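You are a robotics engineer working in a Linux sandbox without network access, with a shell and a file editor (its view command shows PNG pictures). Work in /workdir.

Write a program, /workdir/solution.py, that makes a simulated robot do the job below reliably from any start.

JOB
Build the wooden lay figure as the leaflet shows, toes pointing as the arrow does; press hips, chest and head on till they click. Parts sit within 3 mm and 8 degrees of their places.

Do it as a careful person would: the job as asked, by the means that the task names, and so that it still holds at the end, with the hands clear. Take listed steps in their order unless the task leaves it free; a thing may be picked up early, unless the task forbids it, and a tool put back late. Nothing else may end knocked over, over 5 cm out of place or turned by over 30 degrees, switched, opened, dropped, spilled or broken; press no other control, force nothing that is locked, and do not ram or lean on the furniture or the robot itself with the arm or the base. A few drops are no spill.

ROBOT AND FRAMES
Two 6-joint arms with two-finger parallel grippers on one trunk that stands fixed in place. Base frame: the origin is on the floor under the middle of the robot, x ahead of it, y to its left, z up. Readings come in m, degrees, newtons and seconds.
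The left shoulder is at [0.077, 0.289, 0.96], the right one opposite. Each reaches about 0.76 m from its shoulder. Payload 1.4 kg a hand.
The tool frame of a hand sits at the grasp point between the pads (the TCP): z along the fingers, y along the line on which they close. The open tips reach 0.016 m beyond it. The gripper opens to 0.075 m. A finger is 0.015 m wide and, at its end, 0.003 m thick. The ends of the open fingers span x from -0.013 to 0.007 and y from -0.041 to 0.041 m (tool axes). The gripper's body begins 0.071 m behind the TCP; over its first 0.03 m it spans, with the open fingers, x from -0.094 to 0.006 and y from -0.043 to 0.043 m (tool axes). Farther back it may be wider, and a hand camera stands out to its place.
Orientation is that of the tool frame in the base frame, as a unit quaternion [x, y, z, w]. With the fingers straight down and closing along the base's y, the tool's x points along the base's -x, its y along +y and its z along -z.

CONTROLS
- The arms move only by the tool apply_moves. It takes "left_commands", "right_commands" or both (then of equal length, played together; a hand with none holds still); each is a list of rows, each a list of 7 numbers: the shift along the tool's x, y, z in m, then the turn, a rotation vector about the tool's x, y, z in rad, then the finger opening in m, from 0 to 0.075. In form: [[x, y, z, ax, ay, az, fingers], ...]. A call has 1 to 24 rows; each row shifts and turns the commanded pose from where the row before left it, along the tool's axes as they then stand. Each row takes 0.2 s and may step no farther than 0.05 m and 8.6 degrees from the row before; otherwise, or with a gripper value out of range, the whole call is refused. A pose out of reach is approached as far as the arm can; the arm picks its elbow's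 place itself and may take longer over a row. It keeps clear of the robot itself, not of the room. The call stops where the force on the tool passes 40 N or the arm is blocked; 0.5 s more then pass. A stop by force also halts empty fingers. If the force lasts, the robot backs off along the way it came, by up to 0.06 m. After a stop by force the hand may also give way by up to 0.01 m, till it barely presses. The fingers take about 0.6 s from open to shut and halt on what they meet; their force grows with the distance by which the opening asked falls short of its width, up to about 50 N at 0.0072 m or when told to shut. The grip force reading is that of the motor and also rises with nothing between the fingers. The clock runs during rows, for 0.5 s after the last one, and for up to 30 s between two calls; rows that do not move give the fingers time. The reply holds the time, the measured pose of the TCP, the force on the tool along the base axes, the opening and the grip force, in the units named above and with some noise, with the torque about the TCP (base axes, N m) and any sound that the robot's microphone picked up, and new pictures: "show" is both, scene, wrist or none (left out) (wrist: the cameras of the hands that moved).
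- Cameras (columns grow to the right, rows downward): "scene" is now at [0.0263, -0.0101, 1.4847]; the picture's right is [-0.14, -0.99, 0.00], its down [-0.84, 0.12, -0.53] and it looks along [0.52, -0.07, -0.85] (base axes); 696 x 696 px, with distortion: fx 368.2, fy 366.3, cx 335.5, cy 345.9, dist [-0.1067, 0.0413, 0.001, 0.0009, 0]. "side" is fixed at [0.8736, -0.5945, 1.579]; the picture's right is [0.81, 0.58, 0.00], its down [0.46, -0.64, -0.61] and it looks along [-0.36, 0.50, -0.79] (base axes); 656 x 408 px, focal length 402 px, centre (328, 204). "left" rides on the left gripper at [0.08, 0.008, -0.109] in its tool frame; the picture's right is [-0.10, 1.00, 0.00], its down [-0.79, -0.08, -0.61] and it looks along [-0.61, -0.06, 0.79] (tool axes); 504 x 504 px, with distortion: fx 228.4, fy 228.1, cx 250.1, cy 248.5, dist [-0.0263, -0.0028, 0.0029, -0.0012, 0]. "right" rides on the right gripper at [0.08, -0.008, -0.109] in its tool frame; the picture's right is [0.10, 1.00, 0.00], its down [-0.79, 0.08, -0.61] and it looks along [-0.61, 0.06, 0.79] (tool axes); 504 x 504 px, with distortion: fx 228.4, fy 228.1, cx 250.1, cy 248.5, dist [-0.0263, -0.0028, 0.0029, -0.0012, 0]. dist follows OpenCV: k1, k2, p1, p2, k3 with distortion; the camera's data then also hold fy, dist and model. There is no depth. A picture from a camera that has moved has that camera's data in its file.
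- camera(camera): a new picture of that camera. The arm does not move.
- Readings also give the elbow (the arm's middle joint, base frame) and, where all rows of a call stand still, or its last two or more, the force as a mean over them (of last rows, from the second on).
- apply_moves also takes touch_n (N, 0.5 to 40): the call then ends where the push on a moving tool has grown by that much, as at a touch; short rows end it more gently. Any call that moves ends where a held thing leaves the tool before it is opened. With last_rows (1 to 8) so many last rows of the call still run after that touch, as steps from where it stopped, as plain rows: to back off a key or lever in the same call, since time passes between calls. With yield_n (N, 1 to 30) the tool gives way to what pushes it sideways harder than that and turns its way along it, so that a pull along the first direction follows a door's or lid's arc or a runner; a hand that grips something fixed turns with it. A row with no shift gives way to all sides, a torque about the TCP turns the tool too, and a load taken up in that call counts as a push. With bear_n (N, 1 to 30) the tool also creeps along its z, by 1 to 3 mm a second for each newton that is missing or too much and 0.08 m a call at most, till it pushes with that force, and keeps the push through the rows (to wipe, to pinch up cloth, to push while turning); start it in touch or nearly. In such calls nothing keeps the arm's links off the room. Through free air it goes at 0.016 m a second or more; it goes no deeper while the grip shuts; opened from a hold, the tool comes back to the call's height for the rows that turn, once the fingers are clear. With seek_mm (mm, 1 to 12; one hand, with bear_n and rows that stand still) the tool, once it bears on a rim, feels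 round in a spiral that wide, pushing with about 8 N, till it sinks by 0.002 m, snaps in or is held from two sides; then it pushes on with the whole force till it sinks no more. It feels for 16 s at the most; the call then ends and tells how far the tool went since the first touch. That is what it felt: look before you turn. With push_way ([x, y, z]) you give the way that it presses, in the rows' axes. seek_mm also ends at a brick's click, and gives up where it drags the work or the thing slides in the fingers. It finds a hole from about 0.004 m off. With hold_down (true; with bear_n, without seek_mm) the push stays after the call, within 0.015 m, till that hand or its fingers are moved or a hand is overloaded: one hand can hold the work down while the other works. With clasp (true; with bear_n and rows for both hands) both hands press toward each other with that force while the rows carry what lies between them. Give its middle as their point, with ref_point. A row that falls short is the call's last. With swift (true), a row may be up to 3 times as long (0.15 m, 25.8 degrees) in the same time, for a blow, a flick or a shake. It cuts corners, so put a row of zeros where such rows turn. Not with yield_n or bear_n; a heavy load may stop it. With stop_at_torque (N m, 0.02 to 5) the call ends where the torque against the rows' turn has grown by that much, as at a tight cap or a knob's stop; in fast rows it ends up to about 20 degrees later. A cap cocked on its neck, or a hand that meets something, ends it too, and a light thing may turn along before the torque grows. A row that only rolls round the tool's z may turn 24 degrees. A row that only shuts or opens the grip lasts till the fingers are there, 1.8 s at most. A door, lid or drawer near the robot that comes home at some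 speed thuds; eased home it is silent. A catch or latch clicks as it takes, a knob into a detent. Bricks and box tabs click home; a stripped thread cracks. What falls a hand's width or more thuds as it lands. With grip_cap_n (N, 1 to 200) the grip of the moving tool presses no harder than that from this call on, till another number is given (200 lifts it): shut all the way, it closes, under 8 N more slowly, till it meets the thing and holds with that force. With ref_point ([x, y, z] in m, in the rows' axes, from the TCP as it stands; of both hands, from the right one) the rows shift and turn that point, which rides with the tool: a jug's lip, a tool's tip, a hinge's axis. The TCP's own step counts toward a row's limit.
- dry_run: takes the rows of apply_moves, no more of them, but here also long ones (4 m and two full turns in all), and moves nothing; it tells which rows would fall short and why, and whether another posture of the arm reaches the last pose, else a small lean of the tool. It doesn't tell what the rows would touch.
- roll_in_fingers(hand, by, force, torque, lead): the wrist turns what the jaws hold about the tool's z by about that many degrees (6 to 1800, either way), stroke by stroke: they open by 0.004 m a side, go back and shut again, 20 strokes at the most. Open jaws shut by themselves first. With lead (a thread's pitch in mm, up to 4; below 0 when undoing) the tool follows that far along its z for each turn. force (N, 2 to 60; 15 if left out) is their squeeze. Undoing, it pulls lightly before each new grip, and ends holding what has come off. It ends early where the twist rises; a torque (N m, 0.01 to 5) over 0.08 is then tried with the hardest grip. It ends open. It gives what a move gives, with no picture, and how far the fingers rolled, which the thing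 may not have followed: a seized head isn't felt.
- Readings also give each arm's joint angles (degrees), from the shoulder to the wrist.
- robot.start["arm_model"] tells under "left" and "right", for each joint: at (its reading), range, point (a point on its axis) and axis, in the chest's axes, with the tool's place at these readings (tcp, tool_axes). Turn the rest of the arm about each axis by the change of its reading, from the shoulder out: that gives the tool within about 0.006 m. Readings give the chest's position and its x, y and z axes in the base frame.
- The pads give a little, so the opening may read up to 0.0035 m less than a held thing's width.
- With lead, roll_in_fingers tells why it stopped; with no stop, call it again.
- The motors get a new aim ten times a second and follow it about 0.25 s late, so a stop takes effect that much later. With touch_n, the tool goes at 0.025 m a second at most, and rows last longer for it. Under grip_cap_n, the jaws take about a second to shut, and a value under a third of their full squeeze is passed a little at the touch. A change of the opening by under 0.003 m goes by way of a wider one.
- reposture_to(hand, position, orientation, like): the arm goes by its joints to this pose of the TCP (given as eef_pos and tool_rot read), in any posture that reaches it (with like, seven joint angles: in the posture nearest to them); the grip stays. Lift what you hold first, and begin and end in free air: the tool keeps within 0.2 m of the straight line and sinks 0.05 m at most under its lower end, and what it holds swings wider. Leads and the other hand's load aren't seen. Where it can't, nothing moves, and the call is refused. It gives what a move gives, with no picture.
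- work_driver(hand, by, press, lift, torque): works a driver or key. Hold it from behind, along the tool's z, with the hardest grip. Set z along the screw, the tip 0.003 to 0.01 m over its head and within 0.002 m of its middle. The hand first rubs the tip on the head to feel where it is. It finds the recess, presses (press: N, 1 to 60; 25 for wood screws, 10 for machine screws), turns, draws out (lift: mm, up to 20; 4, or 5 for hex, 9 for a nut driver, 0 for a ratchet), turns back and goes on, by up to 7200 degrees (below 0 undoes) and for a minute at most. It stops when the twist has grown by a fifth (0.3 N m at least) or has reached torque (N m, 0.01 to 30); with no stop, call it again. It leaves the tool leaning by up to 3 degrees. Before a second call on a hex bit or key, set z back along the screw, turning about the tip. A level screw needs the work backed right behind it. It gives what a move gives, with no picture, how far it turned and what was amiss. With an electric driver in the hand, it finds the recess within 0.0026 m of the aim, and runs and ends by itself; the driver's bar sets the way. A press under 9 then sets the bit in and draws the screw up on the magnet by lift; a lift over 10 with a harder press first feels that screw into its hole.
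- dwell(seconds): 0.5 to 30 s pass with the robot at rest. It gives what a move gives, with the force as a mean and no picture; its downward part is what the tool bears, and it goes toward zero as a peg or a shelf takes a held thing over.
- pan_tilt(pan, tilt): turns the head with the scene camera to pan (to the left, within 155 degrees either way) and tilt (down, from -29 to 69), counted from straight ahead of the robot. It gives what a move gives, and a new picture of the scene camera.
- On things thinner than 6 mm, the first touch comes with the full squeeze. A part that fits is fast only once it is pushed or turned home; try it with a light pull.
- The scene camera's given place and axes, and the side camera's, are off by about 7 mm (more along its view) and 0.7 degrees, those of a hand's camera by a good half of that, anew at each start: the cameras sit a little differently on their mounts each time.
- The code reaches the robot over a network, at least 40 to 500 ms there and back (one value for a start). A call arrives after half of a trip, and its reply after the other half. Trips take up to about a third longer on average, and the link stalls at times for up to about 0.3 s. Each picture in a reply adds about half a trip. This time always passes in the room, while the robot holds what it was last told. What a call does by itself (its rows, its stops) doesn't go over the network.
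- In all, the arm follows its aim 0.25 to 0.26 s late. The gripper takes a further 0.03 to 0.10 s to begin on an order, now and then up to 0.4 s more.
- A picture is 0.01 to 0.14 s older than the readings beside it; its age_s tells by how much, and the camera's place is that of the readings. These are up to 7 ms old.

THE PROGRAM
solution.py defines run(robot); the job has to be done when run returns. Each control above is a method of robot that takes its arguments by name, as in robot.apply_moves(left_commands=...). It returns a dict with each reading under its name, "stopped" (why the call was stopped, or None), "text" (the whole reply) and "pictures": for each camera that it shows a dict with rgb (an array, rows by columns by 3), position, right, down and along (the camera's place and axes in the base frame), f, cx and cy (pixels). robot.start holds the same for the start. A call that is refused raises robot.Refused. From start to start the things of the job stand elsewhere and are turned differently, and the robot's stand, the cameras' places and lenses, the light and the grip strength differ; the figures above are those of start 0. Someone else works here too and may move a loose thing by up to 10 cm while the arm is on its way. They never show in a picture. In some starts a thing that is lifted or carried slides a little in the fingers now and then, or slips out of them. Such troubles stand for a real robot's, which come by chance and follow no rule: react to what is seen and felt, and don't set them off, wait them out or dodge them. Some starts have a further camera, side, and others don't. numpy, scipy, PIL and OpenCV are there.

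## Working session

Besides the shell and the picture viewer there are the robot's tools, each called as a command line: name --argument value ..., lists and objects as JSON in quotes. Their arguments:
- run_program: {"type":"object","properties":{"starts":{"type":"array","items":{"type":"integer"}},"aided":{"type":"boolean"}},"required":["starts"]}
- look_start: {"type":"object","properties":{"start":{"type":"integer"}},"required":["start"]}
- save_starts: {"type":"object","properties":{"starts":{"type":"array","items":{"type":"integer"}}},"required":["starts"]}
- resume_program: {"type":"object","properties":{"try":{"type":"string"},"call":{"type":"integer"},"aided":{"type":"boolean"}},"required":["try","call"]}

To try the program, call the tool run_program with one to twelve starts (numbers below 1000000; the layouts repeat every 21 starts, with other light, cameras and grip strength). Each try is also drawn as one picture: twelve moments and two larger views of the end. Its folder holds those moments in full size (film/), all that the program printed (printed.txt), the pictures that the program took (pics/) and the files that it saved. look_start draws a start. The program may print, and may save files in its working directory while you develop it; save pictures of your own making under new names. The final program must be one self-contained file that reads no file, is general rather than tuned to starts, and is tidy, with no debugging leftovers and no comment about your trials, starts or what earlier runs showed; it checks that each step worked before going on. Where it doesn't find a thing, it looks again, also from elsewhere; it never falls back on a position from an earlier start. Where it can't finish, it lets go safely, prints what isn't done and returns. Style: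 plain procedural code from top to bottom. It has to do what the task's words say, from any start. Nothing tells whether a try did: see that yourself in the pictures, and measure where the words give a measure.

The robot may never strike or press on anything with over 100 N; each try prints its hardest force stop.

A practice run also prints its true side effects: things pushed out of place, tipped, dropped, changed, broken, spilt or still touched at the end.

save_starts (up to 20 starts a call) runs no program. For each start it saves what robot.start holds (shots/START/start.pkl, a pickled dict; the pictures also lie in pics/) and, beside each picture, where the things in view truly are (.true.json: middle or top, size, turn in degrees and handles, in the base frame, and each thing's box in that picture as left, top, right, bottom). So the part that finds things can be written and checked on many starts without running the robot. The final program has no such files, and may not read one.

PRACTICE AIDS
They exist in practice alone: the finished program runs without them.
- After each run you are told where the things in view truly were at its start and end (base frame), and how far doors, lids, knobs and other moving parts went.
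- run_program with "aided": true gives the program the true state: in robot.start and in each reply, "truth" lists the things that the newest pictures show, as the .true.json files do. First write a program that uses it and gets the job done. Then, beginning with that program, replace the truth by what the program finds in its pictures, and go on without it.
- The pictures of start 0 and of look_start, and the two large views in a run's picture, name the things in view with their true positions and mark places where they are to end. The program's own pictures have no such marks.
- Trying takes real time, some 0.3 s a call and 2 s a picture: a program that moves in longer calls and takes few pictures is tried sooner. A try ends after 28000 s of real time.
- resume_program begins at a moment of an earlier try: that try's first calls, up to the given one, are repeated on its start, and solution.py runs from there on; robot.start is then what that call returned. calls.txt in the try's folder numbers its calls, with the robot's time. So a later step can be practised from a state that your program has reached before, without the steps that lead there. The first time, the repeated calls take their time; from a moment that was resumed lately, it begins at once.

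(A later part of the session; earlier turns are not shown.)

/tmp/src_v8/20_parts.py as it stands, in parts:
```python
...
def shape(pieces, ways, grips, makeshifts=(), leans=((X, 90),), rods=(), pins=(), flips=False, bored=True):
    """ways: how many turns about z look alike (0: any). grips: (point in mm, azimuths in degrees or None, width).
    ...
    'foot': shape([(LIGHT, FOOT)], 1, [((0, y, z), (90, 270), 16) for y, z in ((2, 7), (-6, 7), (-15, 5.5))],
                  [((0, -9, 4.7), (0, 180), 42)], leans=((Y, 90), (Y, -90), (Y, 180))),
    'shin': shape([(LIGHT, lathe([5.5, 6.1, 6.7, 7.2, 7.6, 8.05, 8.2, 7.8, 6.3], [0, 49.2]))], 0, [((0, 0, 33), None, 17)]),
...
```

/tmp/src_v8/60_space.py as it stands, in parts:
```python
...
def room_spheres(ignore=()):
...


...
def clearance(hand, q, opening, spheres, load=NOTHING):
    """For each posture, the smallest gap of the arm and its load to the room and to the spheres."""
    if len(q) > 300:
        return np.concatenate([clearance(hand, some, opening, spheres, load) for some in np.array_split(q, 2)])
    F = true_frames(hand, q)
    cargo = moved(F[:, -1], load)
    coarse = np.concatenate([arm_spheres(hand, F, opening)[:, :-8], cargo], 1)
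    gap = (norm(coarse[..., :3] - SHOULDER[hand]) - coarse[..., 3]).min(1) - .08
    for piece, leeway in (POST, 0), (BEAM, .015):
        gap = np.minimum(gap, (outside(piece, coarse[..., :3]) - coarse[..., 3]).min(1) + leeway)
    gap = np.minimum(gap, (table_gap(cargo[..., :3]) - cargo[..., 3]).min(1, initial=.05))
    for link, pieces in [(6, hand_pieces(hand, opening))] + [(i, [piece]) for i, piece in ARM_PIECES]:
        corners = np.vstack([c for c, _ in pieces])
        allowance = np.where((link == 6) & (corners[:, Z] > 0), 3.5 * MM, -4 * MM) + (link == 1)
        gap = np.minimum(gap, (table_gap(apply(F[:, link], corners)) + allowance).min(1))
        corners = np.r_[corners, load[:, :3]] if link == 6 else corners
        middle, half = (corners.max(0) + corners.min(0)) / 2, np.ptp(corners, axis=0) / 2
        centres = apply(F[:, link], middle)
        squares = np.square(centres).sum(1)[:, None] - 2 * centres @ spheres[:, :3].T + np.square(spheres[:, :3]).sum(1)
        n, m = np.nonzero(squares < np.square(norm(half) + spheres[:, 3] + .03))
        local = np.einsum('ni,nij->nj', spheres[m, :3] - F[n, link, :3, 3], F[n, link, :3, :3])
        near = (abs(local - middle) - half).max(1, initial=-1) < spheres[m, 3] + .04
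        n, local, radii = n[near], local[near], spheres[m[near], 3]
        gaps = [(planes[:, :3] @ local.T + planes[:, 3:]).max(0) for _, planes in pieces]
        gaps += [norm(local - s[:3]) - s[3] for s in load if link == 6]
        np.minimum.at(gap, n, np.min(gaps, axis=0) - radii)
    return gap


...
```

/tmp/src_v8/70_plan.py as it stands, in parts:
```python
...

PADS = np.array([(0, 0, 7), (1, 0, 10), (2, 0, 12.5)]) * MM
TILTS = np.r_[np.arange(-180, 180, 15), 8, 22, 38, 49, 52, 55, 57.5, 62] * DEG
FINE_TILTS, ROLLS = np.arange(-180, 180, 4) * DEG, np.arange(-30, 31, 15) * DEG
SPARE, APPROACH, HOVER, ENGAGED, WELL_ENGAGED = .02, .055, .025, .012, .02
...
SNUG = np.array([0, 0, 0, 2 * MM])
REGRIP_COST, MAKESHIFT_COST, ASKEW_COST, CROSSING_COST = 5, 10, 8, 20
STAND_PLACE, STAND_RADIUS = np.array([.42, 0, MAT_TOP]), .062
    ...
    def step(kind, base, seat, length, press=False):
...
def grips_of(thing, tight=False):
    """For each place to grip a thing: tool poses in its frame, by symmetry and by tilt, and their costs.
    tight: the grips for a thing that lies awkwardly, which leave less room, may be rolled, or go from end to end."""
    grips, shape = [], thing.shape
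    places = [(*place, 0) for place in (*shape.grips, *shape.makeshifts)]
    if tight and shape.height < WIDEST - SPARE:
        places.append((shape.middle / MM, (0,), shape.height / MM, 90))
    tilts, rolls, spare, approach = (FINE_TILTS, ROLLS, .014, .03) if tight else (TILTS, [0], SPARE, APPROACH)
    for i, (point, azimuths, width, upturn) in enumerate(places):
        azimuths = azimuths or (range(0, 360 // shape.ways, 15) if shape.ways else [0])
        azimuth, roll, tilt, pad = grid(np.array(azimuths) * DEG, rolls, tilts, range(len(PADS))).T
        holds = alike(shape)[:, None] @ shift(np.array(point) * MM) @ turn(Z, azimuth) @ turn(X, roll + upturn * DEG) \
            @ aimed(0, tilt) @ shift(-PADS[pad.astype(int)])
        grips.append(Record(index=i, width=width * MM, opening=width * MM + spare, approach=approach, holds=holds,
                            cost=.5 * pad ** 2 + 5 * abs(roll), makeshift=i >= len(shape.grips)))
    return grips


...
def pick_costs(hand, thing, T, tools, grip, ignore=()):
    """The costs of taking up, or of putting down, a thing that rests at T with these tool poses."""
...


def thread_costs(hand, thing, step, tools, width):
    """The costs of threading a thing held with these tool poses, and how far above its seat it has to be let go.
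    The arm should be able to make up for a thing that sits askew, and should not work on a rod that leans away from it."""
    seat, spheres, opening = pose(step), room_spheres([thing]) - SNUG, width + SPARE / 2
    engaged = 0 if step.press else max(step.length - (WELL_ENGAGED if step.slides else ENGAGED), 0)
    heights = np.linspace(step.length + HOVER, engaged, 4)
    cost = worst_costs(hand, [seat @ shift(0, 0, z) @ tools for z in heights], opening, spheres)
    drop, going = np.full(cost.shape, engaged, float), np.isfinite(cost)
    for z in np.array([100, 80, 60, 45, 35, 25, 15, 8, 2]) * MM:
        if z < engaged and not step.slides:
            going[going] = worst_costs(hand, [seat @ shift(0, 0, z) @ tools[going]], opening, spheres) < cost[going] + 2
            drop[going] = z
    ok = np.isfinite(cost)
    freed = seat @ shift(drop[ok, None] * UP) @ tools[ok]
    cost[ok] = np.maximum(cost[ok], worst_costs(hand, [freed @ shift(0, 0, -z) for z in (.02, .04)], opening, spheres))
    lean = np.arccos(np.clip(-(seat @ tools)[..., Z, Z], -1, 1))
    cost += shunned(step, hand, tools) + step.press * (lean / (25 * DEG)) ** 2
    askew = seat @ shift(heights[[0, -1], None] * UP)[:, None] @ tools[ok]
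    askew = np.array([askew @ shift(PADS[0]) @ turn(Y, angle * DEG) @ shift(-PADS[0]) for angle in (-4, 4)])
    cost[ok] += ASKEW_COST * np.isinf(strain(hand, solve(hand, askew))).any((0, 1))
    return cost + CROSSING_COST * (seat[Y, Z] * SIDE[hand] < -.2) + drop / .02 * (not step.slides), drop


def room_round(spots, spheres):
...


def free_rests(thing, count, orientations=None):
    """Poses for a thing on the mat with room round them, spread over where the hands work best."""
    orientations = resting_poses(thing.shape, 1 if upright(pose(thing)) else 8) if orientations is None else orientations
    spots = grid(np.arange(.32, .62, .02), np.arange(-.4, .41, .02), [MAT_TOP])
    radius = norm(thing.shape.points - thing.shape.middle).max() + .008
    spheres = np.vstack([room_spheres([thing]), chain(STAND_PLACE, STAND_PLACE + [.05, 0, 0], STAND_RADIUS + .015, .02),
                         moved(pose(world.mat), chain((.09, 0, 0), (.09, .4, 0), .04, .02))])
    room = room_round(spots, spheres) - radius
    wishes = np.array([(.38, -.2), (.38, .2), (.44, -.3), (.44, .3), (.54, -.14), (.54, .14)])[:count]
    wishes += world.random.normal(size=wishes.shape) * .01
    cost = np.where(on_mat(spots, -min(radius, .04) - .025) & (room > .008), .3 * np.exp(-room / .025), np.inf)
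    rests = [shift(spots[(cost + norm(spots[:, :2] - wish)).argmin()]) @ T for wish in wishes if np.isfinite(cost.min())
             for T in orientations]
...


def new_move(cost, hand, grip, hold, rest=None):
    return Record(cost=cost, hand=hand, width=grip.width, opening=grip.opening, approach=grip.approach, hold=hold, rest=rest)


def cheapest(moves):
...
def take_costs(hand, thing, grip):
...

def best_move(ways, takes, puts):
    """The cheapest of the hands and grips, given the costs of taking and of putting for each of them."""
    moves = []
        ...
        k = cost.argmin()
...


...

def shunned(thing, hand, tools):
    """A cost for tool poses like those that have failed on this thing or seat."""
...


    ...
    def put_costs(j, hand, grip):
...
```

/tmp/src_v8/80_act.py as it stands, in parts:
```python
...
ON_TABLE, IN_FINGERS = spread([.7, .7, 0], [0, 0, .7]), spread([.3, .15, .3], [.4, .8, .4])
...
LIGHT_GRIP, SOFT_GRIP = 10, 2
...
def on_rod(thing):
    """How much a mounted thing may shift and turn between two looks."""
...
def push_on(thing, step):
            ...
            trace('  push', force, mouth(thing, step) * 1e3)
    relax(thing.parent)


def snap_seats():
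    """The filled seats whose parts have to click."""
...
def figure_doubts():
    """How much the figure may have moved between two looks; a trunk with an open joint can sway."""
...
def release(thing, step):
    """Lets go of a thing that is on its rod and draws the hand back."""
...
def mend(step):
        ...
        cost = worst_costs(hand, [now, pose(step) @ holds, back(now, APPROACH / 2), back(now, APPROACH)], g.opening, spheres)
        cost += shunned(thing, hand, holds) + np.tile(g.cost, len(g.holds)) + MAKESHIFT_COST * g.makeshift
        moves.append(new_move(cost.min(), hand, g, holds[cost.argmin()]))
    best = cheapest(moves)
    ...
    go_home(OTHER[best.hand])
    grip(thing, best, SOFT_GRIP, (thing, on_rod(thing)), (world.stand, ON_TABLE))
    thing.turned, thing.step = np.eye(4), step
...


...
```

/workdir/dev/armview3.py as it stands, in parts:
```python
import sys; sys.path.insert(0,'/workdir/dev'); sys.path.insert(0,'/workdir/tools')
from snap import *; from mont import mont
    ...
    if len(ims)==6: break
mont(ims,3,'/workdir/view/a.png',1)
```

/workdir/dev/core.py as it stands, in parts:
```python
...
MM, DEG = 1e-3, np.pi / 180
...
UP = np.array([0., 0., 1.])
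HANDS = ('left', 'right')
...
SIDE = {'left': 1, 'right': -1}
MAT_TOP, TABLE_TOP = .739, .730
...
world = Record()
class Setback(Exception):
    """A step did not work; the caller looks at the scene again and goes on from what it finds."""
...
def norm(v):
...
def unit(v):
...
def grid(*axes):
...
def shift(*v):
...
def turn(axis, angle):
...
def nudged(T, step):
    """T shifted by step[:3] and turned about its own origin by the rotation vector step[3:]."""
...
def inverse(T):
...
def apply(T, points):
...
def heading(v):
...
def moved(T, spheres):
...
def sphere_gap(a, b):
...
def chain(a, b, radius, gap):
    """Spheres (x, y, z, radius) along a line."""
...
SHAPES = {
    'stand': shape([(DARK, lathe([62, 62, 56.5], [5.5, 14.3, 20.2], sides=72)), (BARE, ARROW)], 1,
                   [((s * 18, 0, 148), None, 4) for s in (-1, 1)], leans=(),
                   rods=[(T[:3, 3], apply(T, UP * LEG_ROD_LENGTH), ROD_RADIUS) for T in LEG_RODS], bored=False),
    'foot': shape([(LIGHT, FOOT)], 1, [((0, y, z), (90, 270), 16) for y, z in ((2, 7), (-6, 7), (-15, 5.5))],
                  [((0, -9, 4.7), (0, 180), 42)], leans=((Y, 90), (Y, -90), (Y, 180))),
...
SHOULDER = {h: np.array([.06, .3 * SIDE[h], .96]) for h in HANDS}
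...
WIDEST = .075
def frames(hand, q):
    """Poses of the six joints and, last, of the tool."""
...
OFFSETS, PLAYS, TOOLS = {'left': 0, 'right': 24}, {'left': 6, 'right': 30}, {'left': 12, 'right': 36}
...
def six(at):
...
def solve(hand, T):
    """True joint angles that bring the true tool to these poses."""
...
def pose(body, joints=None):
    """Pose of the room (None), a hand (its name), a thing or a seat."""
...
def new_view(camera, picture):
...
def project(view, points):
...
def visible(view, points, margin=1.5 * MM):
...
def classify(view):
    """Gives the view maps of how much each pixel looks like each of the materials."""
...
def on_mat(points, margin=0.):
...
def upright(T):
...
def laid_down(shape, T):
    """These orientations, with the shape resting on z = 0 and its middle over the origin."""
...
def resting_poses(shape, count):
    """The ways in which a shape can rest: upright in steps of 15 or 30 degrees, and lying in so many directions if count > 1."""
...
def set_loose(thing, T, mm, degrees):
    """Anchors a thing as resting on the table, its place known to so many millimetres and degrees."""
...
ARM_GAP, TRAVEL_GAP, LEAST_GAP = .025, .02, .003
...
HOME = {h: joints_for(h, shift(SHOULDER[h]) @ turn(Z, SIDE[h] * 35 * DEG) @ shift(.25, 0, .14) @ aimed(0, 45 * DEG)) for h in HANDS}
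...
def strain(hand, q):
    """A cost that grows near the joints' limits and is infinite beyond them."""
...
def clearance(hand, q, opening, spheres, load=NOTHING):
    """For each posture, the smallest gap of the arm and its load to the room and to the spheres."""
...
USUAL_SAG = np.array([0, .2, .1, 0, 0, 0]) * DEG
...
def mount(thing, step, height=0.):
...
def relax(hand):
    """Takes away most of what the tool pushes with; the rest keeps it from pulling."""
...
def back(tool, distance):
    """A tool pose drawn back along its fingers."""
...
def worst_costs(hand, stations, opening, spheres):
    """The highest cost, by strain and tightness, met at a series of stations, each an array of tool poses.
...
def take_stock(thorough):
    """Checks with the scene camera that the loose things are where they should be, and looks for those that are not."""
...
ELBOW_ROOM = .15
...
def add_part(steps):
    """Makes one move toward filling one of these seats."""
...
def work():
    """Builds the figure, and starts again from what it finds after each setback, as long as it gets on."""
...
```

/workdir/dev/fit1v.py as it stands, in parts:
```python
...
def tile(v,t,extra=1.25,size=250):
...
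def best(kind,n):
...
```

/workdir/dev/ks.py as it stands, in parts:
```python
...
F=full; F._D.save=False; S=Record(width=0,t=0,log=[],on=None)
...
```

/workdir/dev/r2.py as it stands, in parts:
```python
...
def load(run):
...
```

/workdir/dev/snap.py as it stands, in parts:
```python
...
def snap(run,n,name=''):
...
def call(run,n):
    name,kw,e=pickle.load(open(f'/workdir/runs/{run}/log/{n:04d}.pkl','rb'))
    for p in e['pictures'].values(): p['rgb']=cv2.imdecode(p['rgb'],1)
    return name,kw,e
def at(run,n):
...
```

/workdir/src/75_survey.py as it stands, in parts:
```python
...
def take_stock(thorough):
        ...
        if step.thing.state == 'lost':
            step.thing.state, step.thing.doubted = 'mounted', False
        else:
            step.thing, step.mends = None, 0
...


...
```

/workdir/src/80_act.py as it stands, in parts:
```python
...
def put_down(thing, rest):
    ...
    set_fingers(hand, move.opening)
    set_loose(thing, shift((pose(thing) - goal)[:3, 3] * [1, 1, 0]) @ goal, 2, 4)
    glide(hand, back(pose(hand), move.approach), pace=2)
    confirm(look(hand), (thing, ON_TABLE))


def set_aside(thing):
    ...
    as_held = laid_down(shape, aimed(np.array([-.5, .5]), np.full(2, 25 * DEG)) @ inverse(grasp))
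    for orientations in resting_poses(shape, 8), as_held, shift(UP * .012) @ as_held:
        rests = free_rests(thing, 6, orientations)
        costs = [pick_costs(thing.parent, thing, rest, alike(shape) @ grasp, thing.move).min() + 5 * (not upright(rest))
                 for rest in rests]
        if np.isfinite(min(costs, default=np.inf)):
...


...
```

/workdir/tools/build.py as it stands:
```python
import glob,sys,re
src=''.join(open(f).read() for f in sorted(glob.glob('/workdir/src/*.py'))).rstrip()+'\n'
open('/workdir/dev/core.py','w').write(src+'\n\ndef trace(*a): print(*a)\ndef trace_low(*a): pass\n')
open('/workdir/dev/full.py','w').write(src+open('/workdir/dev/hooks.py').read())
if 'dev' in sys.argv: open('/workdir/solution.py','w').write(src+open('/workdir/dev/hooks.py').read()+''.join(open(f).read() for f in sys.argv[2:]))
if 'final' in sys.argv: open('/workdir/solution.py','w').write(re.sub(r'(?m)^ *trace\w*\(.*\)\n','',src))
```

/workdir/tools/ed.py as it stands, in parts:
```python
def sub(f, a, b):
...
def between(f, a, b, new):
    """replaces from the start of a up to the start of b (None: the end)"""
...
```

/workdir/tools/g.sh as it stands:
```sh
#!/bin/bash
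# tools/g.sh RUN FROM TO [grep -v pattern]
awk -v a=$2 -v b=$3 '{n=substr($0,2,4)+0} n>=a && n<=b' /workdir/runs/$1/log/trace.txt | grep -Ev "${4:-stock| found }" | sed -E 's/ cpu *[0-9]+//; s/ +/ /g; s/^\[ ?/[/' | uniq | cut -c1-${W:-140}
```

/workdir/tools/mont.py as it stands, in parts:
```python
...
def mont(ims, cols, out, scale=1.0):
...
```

```bash
cd /workdir; cat > /tmp/e3.py <<'E'
import sys; sys.path.insert(0,'/workdir/tools')
from ed import *
sub('src/20_parts.py','leans=((Y, 90), (Y, -90), (Y, 180))','leans=((Y, 96), (Y, -96), (Y, 180))')
sub('src/60_space.py','''        allowance = np.where((link == 6) & (corners[:, Z] > 0), 3.5 * MM, -4 * MM) + (link == 1)
''','''        allowance = np.select([corners[:, Z] > 0, corners[:, X] < -.08], [3.5, -12], -4) * MM if link == 6 else (link == 1) - 4 * MM
''')
sub('src/70_plan.py','np.arange(-30, 31, 15) * DEG','np.arange(-60, 61, 15) * DEG')
sub('src/70_plan.py','REGRIP_COST, MAKESHIFT_COST, ASKEW_COST, CROSSING_COST = 5, 10, 8, 20','GOOD_COST, REGRIP_COST, MAKESHIFT_COST, LYING_COST, ASKEW_COST, CROSSING_COST = 8, 2, 10, 20, 8, 20')
sub('src/70_plan.py','cost=.5 * pad ** 2 + 5 * abs(roll), makeshift','cost=.5 * pad ** 2 + 5 * abs(roll) + .1 * abs(point[Y]), makeshift')
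between('src/70_plan.py','def free_rests','def new_move','''def rest_poses(shape):
    """The orientations in which a thing may be let go: as it can rest, or leaning no more than it rights itself from."""
    lean = .6 * np.arctan2(shape.points[shape.points[:, Z] < MM, X].max(initial=0), shape.middle[Z])
    yaws = turn(Z, np.arange(12) * 30 * DEG)
    leaning = [laid_down(shape, yaws @ turn(Y, s * lean)) for s in ((1, -1) if shape.ways == 1 else (1,)) if lean > 15 * DEG]
    return np.concatenate([resting_poses(shape, 8)] + leaning)


def settled(shape, T):
    """The pose in which a thing that is let go at T comes to rest."""
    if upright(T) or T[Z, Z] < .8:
        return T
    edge = min(apply(T, shape.points), key=lambda point: point[Z])
    righting = np.r_[0, 0, 0, unit(np.cross(T[:3, Z], UP)) * np.arccos(T[Z, Z])]
    T = nudged(shift(edge), righting) @ shift(-edge) @ T
    return shift(UP * (MAT_TOP - T[Z, 3])) @ T


def rest_cost(rest):
    return 4 * np.sqrt(max(1 - rest[Z, Z], 0))


def free_rests(thing, count, orientations=None):
    """Poses for a thing on the mat with room round them, spread over where the hands work best."""
    if orientations is None:
        orientations = resting_poses(thing.shape, 1) if upright(pose(thing)) else rest_poses(thing.shape)
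    spots = grid(np.arange(.32, .62, .02), np.arange(-.4, .41, .02), [MAT_TOP])
    radius = norm(thing.shape.points - thing.shape.middle).max() + .008
    spheres = np.vstack([room_spheres([thing]), chain(STAND_PLACE, STAND_PLACE + [.05, 0, 0], STAND_RADIUS + .015, .02),
                         moved(pose(world.mat), chain((.09, 0, 0), (.09, .4, 0), .04, .02))])
    room = room_round(spots, spheres) - radius
    wishes = np.array([(.38, -.2), (.38, .2), (.44, -.3), (.44, .3), (.54, -.14), (.54, .14)])[:count]
    wishes += world.random.normal(size=wishes.shape) * .01
    cost = np.where(on_mat(spots, -min(radius, .04) - .025) & (room > .008), .3 * np.exp(-room / .025), np.inf)
    rests = [shift(spots[(cost + norm(spots[:, :2] - wish)).argmin()]) @ T for wish in wishes if np.isfinite(cost.min())
             for T in orientations]
    return [rest for rest in rests if sphere_gap(moved(rest, thing.shape.spheres), spheres) > .01]


''')
between('src/70_plan.py','def best_move','def shunned','''def best_move(ways, takes, puts, rest=None):
    """The cheapest of the hands and grips, given the costs of taking and of putting for each of them."""
    moves = []
    for (hand, grip), take, put in zip(ways, takes, puts):
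        cost = take.min(0) + put + grip.cost
        k = cost.argmin()
        moves.append(new_move(cost[k], hand, grip, grip.holds[take[:, k].argmin(), k], rest))
    return cheapest(moves)


def plan_move(thing, put_costs):
    """How to take a thing to its goal, if need be by way of rests from which it can be gripped better.
    A thing that lies is first stood up if it can be, as only then its axis is known well."""
    ways = [(hand, grip) for grip in grips_of(thing) for hand in HANDS]
    takes, puts = [take_costs(hand, thing, grip) for hand, grip in ways], [put_costs(hand, grip) for hand, grip in ways]
    onward = [put + LYING_COST for put in puts]
    moves = [best_move(ways, takes, puts if upright(pose(thing)) else onward)]
    if moves[0].cost > GOOD_COST and any(np.isfinite(take).any() for take in takes):
        for rest in sorted(free_rests(thing, 4), key=rest_cost):
            after = settled(thing.shape, rest)
            if not upright(after) and cheapest(moves).cost < LYING_COST:
                break
            drops = [pick_costs(hand, thing, rest, grip.holds, grip) for hand, grip in ways]
            there = drops if after is rest else [pick_costs(hand, thing, after, grip.holds, grip) for hand, grip in ways]
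            further = best_move(ways, there, puts if upright(after) else onward).cost + REGRIP_COST + rest_cost(rest)
            lays = [drop.min(0) + further for drop in drops]
            moves.append(best_move(ways, takes, lays, rest))
            if upright(after):
                onward = [np.minimum(a, b) for a, b in zip(onward, lays)]
    return cheapest(moves)


def plan_shift(thing, rests, tight=False):
    """How to take a thing to any of the rests."""
    moves = []
    for hand, grip in [(hand, grip) for grip in grips_of(thing, tight) for hand in HANDS]:
        take = take_costs(hand, thing, grip) + grip.cost
        usable = [k for k in np.argsort(take.min(0))[:150] if np.isfinite(take[:, k].min())]
        take, holds = take[:, usable], grip.holds[:, usable]
        for rest in rests if usable else ():
            cost = take.min(0) + pick_costs(hand, thing, rest, holds, grip).min(0) + rest_cost(rest)
            k = cost.argmin()
            moves.append(new_move(cost[k], hand, grip, holds[take[:, k].argmin(), k], rest))
    return cheapest(moves)


''')
sub('src/80_act.py','''    set_loose(thing, shift((pose(thing) - goal)[:3, 3] * [1, 1, 0]) @ goal, 2, 4)
''','''    set_loose(thing, settled(thing.shape, shift((pose(thing) - goal)[:3, 3] * [1, 1, 0]) @ goal), 2, 4)
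''')
sub('src/80_act.py','for orientations in resting_poses(shape, 8), as_held','for orientations in rest_poses(shape), as_held')
sub('src/80_act.py','.min() + 5 * (not upright(rest))\n                 for rest in rests]','.min() + rest_cost(rest) for rest in rests]')
sub('src/75_survey.py','''            step.thing.state, step.thing.doubted = 'mounted', False
''','''            step.thing.doubted = False
            mount(step.thing, step)
''')
E
python /tmp/e3.py; python tools/build.py; cat /tmp/reach.py; ls runs/032_start23/log/*.snap | head -40; ls runs/032_start37/log/*make_room*;  ls runs/032_start40/log/*make_room*; cat dev/ks.py
```

```text
import sys; sys.path.insert(0,'/workdir/dev')
from snap import *
thing,=snap('032_start37',729,'make_room'); 
world.x[six(OFFSETS['right'])]=0; print(world.x[six(TOOLS['right'])]); world.x[six(TOOLS['right'])]=0; world.x[six(PLAYS['right'])]=0
for kind,z,w in ('head',.031,.027),('head',.037,.027),('waist',.007,.026),('knee',.007,.017),('hand',.016,.014),('shin',.033,.017):
  for roll in 0,15,30,45,60:
    best=(0,)
    for r in np.arange(.64,.80,.002):
        p=SHOULDER['right']+[r,0,0]; p[2]=MAT_TOP
        az,tilt,sg=grid(np.arange(-40,41,10)*DEG,np.arange(40,91,1)*DEG,[-1,1]).T
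        T=shift(p+UP*z)@turn(Z,az)@turn(X,sg*roll*DEG)@aimed(0,tilt)@shift(-PADS[2]); q=solve('right',T)
        ok=np.isfinite(strain('right',q))
        if not ok.any(): break
        g=clearance('right',q[ok],w+.014,NOTHING+0)
        if (g>.003).any(): k=g.argmax(); best=(round(r,3),az[ok][k]/DEG,round(tilt[ok][k]/DEG),sg[ok][k])
    print(kind,z,roll,best)
runs/032_start23/log/0002_recover.snap
runs/032_start23/log/0002_survey.snap
runs/032_start23/log/0049_take_stock.snap
runs/032_start23/log/0052_pick.snap
runs/032_start23/log/0052_place_stand.snap
runs/032_start23/log/0063_put_down.snap
runs/032_start23/log/0070_pick.snap
runs/032_start23/log/0080_put_down.snap
runs/032_start23/log/0087_add_part.snap
runs/032_start23/log/0087_pick.snap
runs/032_start23/log/0097_thread.snap
runs/032_start23/log/0108_seat.snap
runs/032_start23/log/0113_add_part.snap
runs/032_start23/log/0113_pick.snap
runs/032_start23/log/0125_put_down.snap
runs/032_start23/log/0133_add_part.snap
runs/032_start23/log/0133_pick.snap
runs/032_start23/log/0144_put_down.snap
runs/032_start23/log/0151_add_part.snap
runs/032_start23/log/0151_pick.snap
runs/032_start23/log/0161_put_down.snap
runs/032_start23/log/0168_add_part.snap
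runs/032_start23/log/0168_make_room.snap
runs/032_start23/log/0168_pick.snap
runs/032_start23/log/0179_put_down.snap
runs/032_start23/log/0186_add_part.snap
runs/032_start23/log/0186_pick.snap
runs/032_start23/log/0197_put_down.snap
runs/032_start23/log/0204_add_part.snap
runs/032_start23/log/0204_pick.snap
runs/032_start23/log/0214_recover.snap
runs/032_start23/log/0216_take_stock.snap
runs/032_start23/log/0219_add_part.snap
runs/032_start23/log/0219_pick.snap
runs/032_start23/log/0230_put_down.snap
runs/032_start23/log/0238_add_part.snap
runs/032_start23/log/0238_pick.snap
runs/032_start23/log/0248_put_down.snap
runs/032_start23/log/0255_add_part.snap
runs/032_start23/log/0255_pick.snap
runs/032_start37/log/0189_make_room.snap
runs/032_start37/log/0207_make_room.snap
runs/032_start37/log/0224_make_room.snap
runs/032_start37/log/0624_make_room.snap
runs/032_start37/log/0646_make_room.snap
runs/032_start37/log/0651_make_room.snap
runs/032_start37/log/0654_make_room.snap
runs/032_start37/log/0686_make_room.snap
runs/032_start37/log/0690_make_room.snap
runs/032_start37/log/0693_make_room.snap
runs/032_start37/log/0725_make_room.snap
runs/032_start37/log/0729_make_room.snap
runs/032_start40/log/0440_make_room.snap
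runs/032_start40/log/0457_make_room.snap
runs/032_start40/log/0461_make_room.snap
runs/032_start40/log/0464_make_room.snap
runs/032_start40/log/0500_make_room.snap
runs/032_start40/log/0504_make_room.snap
runs/032_start40/log/0507_make_room.snap
# kinematic dry run of the whole job on surveyed layouts
import sys,time; sys.path.insert(0,'/workdir/dev')
from r2 import *
F=full; F._D.save=False; S=Record(width=0,t=0,log=[],on=None)
def send(rows,**o):
    S.t+=.8+.2*len(next(iter(rows.values())))
    for h in rows:
        q=joints_for(h,world.sent[h]); assert np.isfinite(q).all(); world.joints[h]=q+USUAL_SAG; world.opening[h]=world.grip[h] or S.width
    return world.reply
def look(*c): S.t+=1.2; return []
F.send=send; F.look=look; F.refit=lambda *a:[]; F.support=lambda *a:(99,1); F.take_command=lambda h:None; F.take_stock=lambda thorough:F.go_home(*HANDS)
_c=F.command; F.command=lambda h,q,push=None:_c(h,q,np.zeros(3))
_g=F.glide
def glide(h,t,learn=0.,push=None,pace=1.):
    if push is not None and norm(push)>5 and open_joints()>0: world.sounds.append('snap')
    return _g(h,t,learn,push,pace)
F.glide=glide
_gr=F.grip
def grip(t,m,*d): S.width=m.width; return _gr(t,m,*d)
F.grip=grip
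def trace(*a):
    if a[0]=='pick': x=a[2].split(); S.log.append(f"{a[1].split('@')[0][:4]}:{x[0][0]}{float(x[2]):.0f}"+'R'*('REST' in a[2]))
    elif a[0]=='drag': S.log.append('DRAG'+a[1][:22])
    elif a[0]=='press with': S.log.append(f'P{a[1][0]}{a[2][2]:.0f}')
    elif a[0]=='stand to': S.log.append(str(a[1][:2]))
    elif a[0]=='CAUGHT':
        S.log.append(f'!!{a[1]}')
        if len([x for x in S.log if x[:2]=='!!'])>=int(os.environ.get('E',2)): raise SystemExit
    elif a[0]=='SETBACK' and 'v' in sys.argv: S.log.append(f'!{a[1]}')
    if 'v' in sys.argv: print(*a)
F.trace=trace; F.print=lambda *a:None
def snapload(run):
    import glob
    if run.startswith('011'): return load(run)
    f=sorted(glob.glob(f'/workdir/runs/{run}/log/*place_stand.snap'))[0]; w,_=pickle.load(open(f,'rb')); vars(world).update(w)
    for t in world.things: t.shape=SHAPES[t.kind]
    world.sag={h:USUAL_SAG for h in HANDS}
def start(run):
    snapload(run); world.stand=world.things[0]; world.steps=leaflet_steps(); world.sounds=[]; world.pops=0; world.surveyed=True; world.reviews=[]
    for t in world.things: t.step=None; t.doubted=False; t.failures=[]; t.removals=0
    world.robot=Fake; world.reply={'left_contact_force':0,'right_contact_force':0}; world.grip={h:WIDEST for h in HANDS}; world.push={h:np.zeros(3) for h in HANDS}
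    world.joints={h:HOME[h].copy() for h in HANDS}; world.aim=dict(world.joints); world.sent={h:frames(h,HOME[h])[-1] for h in HANDS}; world.opening=dict(world.grip); S.log=[]; S.t=0
if __name__=='__main__':
    for s in [a for a in sys.argv[1:] if a!='v']:
        run=[r for r in ['026_start'+s,'028_start'+s,'011_start'+s] if os.path.exists('/workdir/runs/'+r+'/log')][0]; start(run); t0=time.time()
        try: F.work()
        except SystemExit: pickle.dump({k:v for k,v in vars(world).items() if k not in('robot','reply')},open(f'/tmp/ks_{s}.pkl','wb'))
        print(s,f'cpu {time.time()-t0:.0f} sim {S.t:.0f}',sum(st.thing is not None for st in world.steps),' '.join(S.log),flush=True)
```

```bash
cd /workdir; cat > dev/kd.py <<'E'
# kinematic dry run from a snapshot: kd.py RUN:CALL[:kind:lean:yaw] ... ; stops after N parts
import sys,time,glob; sys.path.insert(0,'/workdir/dev')
from ks import *
def begin(run,n):
    f=[f for f in sorted(glob.glob(f'/workdir/runs/{run}/log/*add_part.snap')) if int(os.path.basename(f)[:4])<=n][-1]
    w,_=pickle.load(open(f,'rb')); vars(world).update(w)
    for t in world.things: t.shape=SHAPES[t.kind]; t.failures=[]; t.removals=0
    world.sag={h:USUAL_SAG for h in HANDS}
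    world.robot=Fake; world.reply={'left_contact_force':0,'right_contact_force':0,'text':''}; world.grip={h:WIDEST for h in HANDS}; world.push={h:np.zeros(3) for h in HANDS}
    world.joints={h:HOME[h].copy() for h in HANDS}; world.aim=dict(world.joints); world.sent={h:frames(h,HOME[h])[-1] for h in HANDS}; world.opening=dict(world.grip); S.log=[]; S.t=0
_seat=F.seat
def seat(*a):
    _seat(*a); S.left-=1
    if not S.left: raise SystemExit
F.seat=seat
_pd=F.put_down
def put_down(t,rest):
    S.log.append(f'>{np.degrees(np.arccos(np.clip(rest[2,2],-1,1))):.0f}')
    if len(S.log)>30: raise SystemExit
    return _pd(t,rest)
F.put_down=put_down
def go(name,left=1):
    S.left=left; t0=time.time()
    try: F.work()
    except SystemExit: pass
    print(name,'OK' if not S.left else 'FAIL',f'cpu {time.time()-t0:.0f}',' '.join(S.log),flush=True)
if __name__=='__main__':
    for a in [a for a in sys.argv[1:] if a!='v']:
        run,n=a.split(':'); begin(run,int(n)); go(a)
E
sed -i "s/world.reply={'left_contact_force':0,'right_contact_force':0}/world.reply={'left_contact_force':0,'right_contact_force':0,'text':''}/" dev/ks.py
cd /tmp/rp; export OMP_NUM_THREADS=1; (python /workdir/dev/kd.py 032_start37:624 032_start40:440 > /tmp/a1.txt 2>&1 &); python /workdir/dev/kd.py 032_start23:113 032_start23:133 032_start23:168 032_start35:440 032_start31:430; sleep 20; cat /tmp/a1.txt
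```

```text
032_start23:113 OK cpu 43 foot:l24R >96 foot:l11R >31 foot:r3
032_start23:133 OK cpu 55 foot:l23R >96 foot:l11R >31 foot:r3
032_start23:168 OK cpu 24 foot:l12R >96 foot:l11R >31 foot:l3
032_start35:440 OK cpu 21 wais:r9R >0 wais:r3
032_start31:430 OK cpu 26 wais:r8R >0 wais:l3
032_start37:624 OK cpu 2 head:r10R >0 head:r2
032_start40:440 FAIL cpu 10 ches:r4R >0 !!no grip takes the waist to its place !!no grip takes the waist to its place
```

```bash
cd /workdir; W=170 tools/g.sh 032_start40 438 552 'fit\|miss\|found' | head -60; grep -m1 "stand@" runs/032_start40/log/trace.txt | cut -c1-900
```

```text
[440 1010s] fit r stand 61/0.85 hips 47/0.96
[440 1010s] make_room waist@[0.732, -0.096, 0.739] lean0
[440 1010s] pick chest@[0.698, -0.174, 0.738] lean0 right cost 4.4 tilt 40 REST
[442 1018s] fit r chest 69/0.86
[445 1024s] fit r chest 72/0.88
[446 1026s] miss [-0.6 0.5 0.31]
[450 1033s] fit r chest 61/1.00 open 3.5
[450 1033s] put_down chest@[0.696, -0.174, 0.766] lean1 
[452 1037s] fit r chest 61/1.00 open 3.5
[457 1047s] fit r chest 72/0.89
[457 1047s] make_room waist@[0.732, -0.096, 0.739] lean0
[457 1047s] SETBACK no grip takes the waist to its place
[457 1047s] CAUGHT no grip takes the waist to its place
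[457 1047s] recover
[458 1053s] take_stock 
[459 1054s] stock shin 0.0 0.0
[459 1054s] stock knee 0.0 0.0
[459 1054s] stock shin 0.0 0.0
[459 1054s] stock knee 0.0 0.0
[461 1056s] make_room waist@[0.732, -0.096, 0.739] lean0
[461 1056s] SETBACK no grip takes the waist to its place
[461 1056s] CAUGHT no grip takes the waist to its place
[461 1056s] recover
[461 1056s] take_stock 
[462 1059s] stock shin 0.0 0.0
[462 1059s] stock knee 0.0 0.0
[462 1059s] stock shin 0.0 0.0
[462 1059s] stock knee 0.0 0.0
[464 1061s] make_room waist@[0.732, -0.096, 0.739] lean0
[464 1061s] SETBACK no grip takes the waist to its place
[464 1061s] CAUGHT no grip takes the waist to its place
[464 1061s] recover
[464 1061s] take_stock 
[465 1063s] stock shin 0.0 0.0
[465 1063s] stock knee 0.0 0.0
[465 1063s] stock shin 0.0 0.0
[465 1063s] stock knee 0.0 0.0
[486 1104s] found upper arm [ 46.62 -38.04 73.9 ] [1. 0.03 0.34] False
[486 1104s] found upper arm [ 41.78 -13.53 73.91] [1. 0.04 0.43] False
[486 1104s] found forearm [ 43.57 -20.08 73.9 ] [1. 0.06 0.19] False
[486 1104s] found hand [ 55.17 -34.87 73.9 ] [1. 0.12 0.36] True
[486 1104s] found chest [ 46.09 -28.25 73.89] [1. 0.12 0.82] False
[486 1104s] found forearm [ 57.49 -39.41 73.9 ] [1. 0.19 0.33] False
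[486 1104s] found waist [73.27 -9.6 73.9 ] [1. 0.22 0.42] False
[486 1104s] found head [ 53.91 -16.06 73.9 ] [1. 0.27 0.78] True
[486 1104s] found hand [ 49.39 -19.77 73.9 ] [1. 0.34 0.5 ] True
[498 1132s] found hand [ 55.17 -34.75 73.89] [1. 0.11 0.55] True
[498 1132s] found head [ 53.99 -16.07 73.88] [1. 0.18 0.69] False
[498 1132s] found hand [ 49.33 -19.8 73.89] [1. 0.31 0.82] True
[500 1136s] make_room waist@[0.733, -0.096, 0.739] lean0
[500 1136s] SETBACK no grip takes the waist to its place
[500 1136s] CAUGHT no grip takes the waist to its place
[500 1136s] recover
[501 1142s] take_stock 
[502 1143s] stock shin 0.0 0.0
[502 1143s] stock knee 0.0 0.0
[502 1143s] stock shin 0.0 0.0
[502 1143s] stock knee 0.0 0.0
[504 1145s] make_room waist@[0.731, -0.096, 0.739] lean0
[504 1145s] SETBACK no grip takes the waist to its place
[  40     96s cpu  28]   stand@[0.576, -0.052, 0.739] lean0 hips@[0.412, -0.314, 0.739] lean0 waist@[0.732, -0.098, 0.739] lean0 chest@[0.7, -0.174, 0.739] lean0 head@[0.461, -0.037, 0.739] lean0 foot@[0.673, 0.126, 0.739] lean0 shin@[0.509, 0.264, 0.739] lean0 knee@[0.435, 0.059, 0.739] lean0 thigh@[0.435, 0.161, 0.739] lean0 upper arm@[0.417, -0.136, 0.739] lean0 forearm@[0.435, -0.201, 0.739] lean0 hand@[0.493, -0.197, 0.739] lean0 foot@[0.625, 0.133, 0.739] lean0 shin@[0.402, -0.031, 0.739] lean0 knee@[0.672, 0.217, 0.739] lean0 thigh@[0.482, 0.371, 0.739] lean0 upper arm@[0.465, -0.377, 0.739] lean0 forearm@[0.573, -0.392, 0.739] lean0 hand@[0.551, -0.346, 0.739] lean0
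```

```bash
cd /tmp/rp; cat > /tmp/far.py <<'E'
import glob,json,numpy as np
rows=[]
for k in range(20):
    seen={}
    for g in glob.glob(f'/workdir/shots/{k}/pics/*.true.json'):
        j=json.load(open(g)); j=j if isinstance(j,list) else j['things']
        for t in j: seen[t['name']]=t
    for n,t in seen.items():
        c=np.array(t.get('centre') or t.get('top'))
        r=min(np.hypot(c[0]-.06,c[1]-s*.3) for s in(1,-1))
        if r>.655 and 'leaflet' not in n and 'mat' not in n and 'table' not in n: rows.append((round(r,3),k,n,c.round(3).tolist()))
for r in sorted(rows)[::-1]: print(r)
E
python /tmp/far.py; python /tmp/reach.py
```

```text
(np.float64(0.735), 16, 'wooden upper arm', [0.77, -0.111, 0.76])
(np.float64(0.703), 19, 'waist ball', [0.735, -0.102, 0.746])
(np.float64(0.694), 0, 'wooden hand', [0.754, -0.302, 0.753])
(np.float64(0.665), 1, 'wooden upper arm', [0.724, -0.326, 0.76])
(np.float64(0.659), 0, 'wooden shin', [0.697, -0.132, 0.763])
[-0.    0.   -0.   -0.01 -0.   -0.  ]
head 0.031 0 (0.73, 10.0, 61, -1.0)
head 0.031 15 (0.738, 20.0, 62, -1.0)
head 0.031 30 (0.75, 29.999999999999996, 63, -1.0)
head 0.031 45 (0.764, 29.999999999999996, 65, -1.0)
head 0.031 60 (0.768, 40.0, 57, -1.0)
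head 0.037 0 (0.738, 0.0, 63, -1.0)
head 0.037 15 (0.742, 20.0, 64, -1.0)
head 0.037 30 (0.754, 29.999999999999996, 66, -1.0)
head 0.037 45 (0.766, 29.999999999999996, 67, -1.0)
head 0.037 60 (0.77, 40.0, 59, -1.0)
waist 0.007 0 (0.706, 10.0, 53, -1.0)
waist 0.007 15 (0.72, 20.0, 55, -1.0)
waist 0.007 30 (0.732, 29.999999999999996, 54, -1.0)
waist 0.007 45 (0,)
waist 0.007 60 (0,)
knee 0.007 0 (0.706, 10.0, 53, -1.0)
knee 0.007 15 (0.72, 20.0, 55, -1.0)
knee 0.007 30 (0.732, 29.999999999999996, 53, -1.0)
knee 0.007 45 (0,)
knee 0.007 60 (0,)
hand 0.016 0 (0.716, 0.0, 55, -1.0)
hand 0.016 15 (0.726, 20.0, 57, -1.0)
hand 0.016 30 (0.74, 29.999999999999996, 57, -1.0)
hand 0.016 45 (0.754, 40.0, 56, -1.0)
hand 0.016 60 (0,)
shin 0.033 0 (0.734, 0.0, 61, -1.0)
shin 0.033 15 (0.738, 20.0, 62, -1.0)
shin 0.033 30 (0.752, 29.999999999999996, 64, -1.0)
shin 0.033 45 (0.764, 29.999999999999996, 65, -1.0)
shin 0.033 60 (0.768, 40.0, 57, -1.0)
```

```bash
cd /tmp/rp; cat > /tmp/d1.py <<'E'
import sys; sys.path.insert(0,'/workdir/dev')
from snap import *
thing,=snap('032_start40',457,'make_room'); h='right'
print(pose(world.mat)[:3,3],heading(pose(world.mat)[:2,0])/DEG,apply(inverse(pose(world.mat)),pose(thing)[:3,3]),world.x[six(OFFSETS[h])]/DEG,world.x[six(TOOLS[h])][:3]*1e3)
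print([(t.kind,round(norm(pose(t)[:3,3]-pose(thing)[:3,3]),3)) for t in world.things if t.state=='loose'])
for g in grips_of(thing,True):
    tools=pose(thing)@g.holds; spheres=np.vstack([room_spheres([thing]), moved(pose(thing), thing.shape.spheres) - [0, 0, 0, LEAST_GAP]])
    st=[tools, back(tools, g.approach), back(tools, g.approach / 2), shift(UP * .03) @ tools]
    print([np.isfinite(strain(h,solve(h,s))).sum() for s in st],[np.isfinite(worst_costs(h,[s],g.opening,spheres)).sum() for s in st],np.isfinite(worst_costs(h,st,g.opening,spheres)).sum(),np.isfinite(worst_costs(h,st,g.opening,spheres[:0])).sum())
    q=solve(h,tools); ok=np.isfinite(strain(h,q))
    if ok.any():
        c=clearance(h,q[ok],g.opening,spheres); c0=clearance(h,q[ok],g.opening,spheres[:0]); k=np.argsort(-c)[:5]; print(c[k]*1e3,c0[k]*1e3,np.sort(c0)[-5:]*1e3); print(q[ok][k]/DEG)
E
python /tmp/d1.py
```

```text
[ 0.66 -0.02  0.74] 0.26745373136223083 [ 0.07 -0.07 -0.  ] [0.59 0.14 0.15 0.41 0.35 0.28] [-0.77  0.23 -0.49]
[('stand', 0.294), ('waist', 0.0), ('chest', 0.327), ('head', 0.204), ('upper arm', 0.316), ('forearm', 0.313), ('hand', 0.259), ('upper arm', 0.386), ('forearm', 0.334), ('hand', 0.307)]
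[5770, 7509, 6719, 6755] [2, 1390, 148, 1769] 0 2
[4.36 4.36 2.89 2.59 0.24] [4.93 5.23 2.89 2.59 0.24] [0.24 2.59 2.89 4.93 5.23]
[[17.06 85.24 28.95 13.74  1.04  1.38]
 [17.06 85.19 28.97 13.76  1.04  1.38]
 [17.06 86.75 26.31 14.87  1.04  1.38]
 [17.06 86.79 26.28 14.85  1.04  1.38]
 [17.05 89.3  21.66 16.96  1.03  1.38]]
[9396, 12310, 11038, 11982] [0, 1656, 478, 2510] 0 0
[-2.35 -2.35 -2.36 -2.36 -2.37] [-2.35 -2.35 -2.36 -2.36 -2.37] [-2.37 -2.36 -2.36 -2.35 -2.35]
[[ 11.04  87.15  28.52  15.55 -35.73 -62.39]
 [ 11.04  87.15  28.52  15.55 -35.73 -62.39]
 [ 14.23  78.72  47.56  -1.13 -21.29 -49.73]
 [ 14.23  78.72  47.56  -1.13 -21.29 -49.73]
 [ 17.19  87.76  22.81  22.09  -9.8  -49.85]]
```

```bash
cd /workdir; cat > /tmp/e4.py <<'E'
import sys; sys.path.insert(0,'/workdir/tools')
from ed import *
sub('src/70_plan.py','(2, 0, 12.5)]) * MM','(2, 0, 12.5), (4, 0, 16.5)]) * MM')
sub('src/70_plan.py','FINE_TILTS, ROLLS = np.arange(-180, 180, 4) * DEG, np.arange(-60, 61, 15) * DEG','FINE_TILTS, ROLLS = np.r_[-180:180:4, 50:70:4, 51:60:2] * DEG, np.array([-45, -30, -18, -9, 0, 9, 18, 30, 45]) * DEG')
sub('src/70_plan.py','range(len(PADS))).T','range(3 + tight)).T')
E
python /tmp/e4.py; python tools/build.py; cd /tmp/rp; cat > /tmp/d2.py <<'E'
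import sys,time; sys.path.insert(0,'/workdir/dev')
from snap import *
run,n=sys.argv[1].split(':')
thing,=snap(run,int(n),'make_room'); T0=thing.T.copy(); out=unit((T0[:3,3]-SHOULDER['right'])*[1,1,0])
for d in map(float,sys.argv[2:]):
    thing.T=shift(out*d*MM)@T0; t0=time.time()
    m=plan_shift(thing,[r for r in free_rests(thing,6) if norm(r[:2,3]-T0[:2,3])>ELBOW_ROOM],True)
    if np.isfinite(m.cost):
        T=pose(thing)@m.hold; print(thing.kind,d,round(m.cost,1),'tilt',round(np.arccos(-T[2,2])/DEG),'roll',round(np.arcsin(T[2,1])/DEG),'pad',(apply(inverse(m.hold),np.array(thing.shape.grips[0][0])*MM)*1e3).round(1),solve(m.hand,T)/DEG,round(time.time()-t0))
    else: print(d,'no',round(time.time()-t0))
E
export OMP_NUM_THREADS=1; python /tmp/d2.py 032_start37:729 0 5 10 15 > /tmp/a1.txt & python /tmp/d2.py 032_start40:457 -5 0 5 10 15 20; wait; cat /tmp/a1.txt
```

```text
waist -5.0 6.1 tilt 52 roll 0 pad [ 2.   0.  12.5] [19.92 86.34 26.22 17.   15.09 12.55] 5
waist 0.0 7.6 tilt 53 roll 0 pad [ 4.   0.  16.5] [20.04 86.16 26.35 16.05 15.4  12.36] 5
waist 5.0 8.5 tilt 54 roll 0 pad [ 4.  -0.  16.5] [ 14.04  86.74  26.02  14.29 -13.52  -9.32] 4
waist 10.0 8.5 tilt 54 roll 0 pad [ 4.  -0.  16.5] [17.08 86.8  26.15 12.98  1.1   1.34] 4
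15.0 no 3
20.0 no 3
head 0.0 10.4 tilt 69 roll -45 pad [ 2.  -0.  12.5] [  7.63  89.06  31.76  -9.06 -13.03 -54.65] 1
head 5.0 11.3 tilt 69 roll -45 pad [ 2.  -0.  12.5] [  7.38  92.92  24.25  -5.99 -14.08 -54.6 ] 1
head 10.0 13.1 tilt 71 roll -45 pad [ 4.   0.  16.5] [  6.92  92.8   25.    -7.77 -16.14 -54.44] 1
15.0 no 0
```

```bash
cd /workdir; cat > /tmp/e5.py <<'E'
import sys; sys.path.insert(0,'/workdir/tools')
from ed import *
sub('src/80_act.py','''        relax(thing.parent)
    release(thing, step)
''','''        relax(thing.parent)
        raise Setback(f'the {thing.kind} jams on its rod')
    release(thing, step)
''')
sub('src/80_act.py','''np.tile(g.cost, len(g.holds)) + MAKESHIFT_COST * g.makeshift
''','''np.tile(g.cost, len(g.holds)) + MAKESHIFT_COST * g.makeshift + crossing(hand, step)
''')
sub('src/80_act.py','grip(thing, best, SOFT_GRIP, (thing, on_rod(thing)), (world.stand, ON_TABLE))','grip(thing, best, SOFT_GRIP, *figure_doubts())')
sub('src/70_plan.py','def thread_costs','''def crossing(hand, step):
    """A cost for working on a rod that leans away from the arm."""
    return CROSSING_COST * (pose(step)[Y, Z] * SIDE[hand] < -.2)


def thread_costs''')
sub('src/70_plan.py','CROSSING_COST * (seat[Y, Z] * SIDE[hand] < -.2) + drop','crossing(hand, step) + drop')
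sub('src/70_plan.py','that sits askew, and should not work on a rod that leans away from it."""','that sits askew."""')
E
python /tmp/e5.py; python tools/build.py; cd /tmp/rp; export OMP_NUM_THREADS=1; (python /workdir/dev/ks.py 16 0 19 1 2 > /tmp/ks1.txt 2>&1 &)
cat > /tmp/hv.py <<'E'
# collects views of hand parts on the table, with truth
import sys,re,json; sys.path.insert(0,'/workdir/dev')
from snap import *
def truths(k):
    seen={}
    for g in glob.glob(f'/workdir/shots/{k}/pics/*.true.json'):
        j=json.load(open(g)); j=j if isinstance(j,list) else j['things']
        for t in j:
            if 'hand' in t['name']: seen[tuple(np.round(t['centre'],2))]=t
    return list(seen.values())
def collect(run):
    k=int(run.split('start')[1])%21; fs=sorted(glob.glob(f'/workdir/runs/{run}/log/*take_stock.snap'))
    n=int(os.path.basename(fs[0])[:4]); snap(run,n,'take_stock'); out=[]
    for c in range(3,n+1):
        e=at(run,c)
        for cam,p in e['pictures'].items():
            if cam=='scene': continue
            v=classify(new_view(cam,p))
            for t in truths(k):
                th=min([x for x in world.things if x.kind=='hand'],key=lambda x:norm(pose(x)[:3,3]-t['centre']))
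                m=apply(pose(th),th.shape.middle); d=m-v.T[:3,3]
                if norm(d)<.2 and visible(v,m[None])[0]: out.append((c,v,th,t['yaw'],norm(d),np.arcsin(-d[2]/norm(d))/DEG))
    return out
if __name__=='__main__':
    sys.path.insert(0,'/workdir/tools'); from mont import mont
    ims=[]
    for run in sys.argv[1:]:
        for c,v,th,yaw,d,dip in collect(run):
            if dip<55: continue
            px=project(v,apply(pose(th),th.shape.middle)[None])[0][0]; x,y=px.astype(int)
            im=cv2.getRectSubPix(v.rgb[...,::-1].copy(),(64,64),(float(x),float(y))); im=cv2.resize(im,None,fx=4,fy=4,interpolation=cv2.INTER_CUBIC)
            cv2.putText(im,f'{run[-2:]} {c} d{d*1e3:.0f} dip{dip:.0f}',(3,14),0,.45,(0,255,255),1); ims.append(im)
    mont(ims[:15],5,'/workdir/view/a.png',1)
E
python /tmp/hv.py 032_start21 032_start29 032_start31 032_start32 032_start33 032_start34 032_start36
```

```text
(no output)
```

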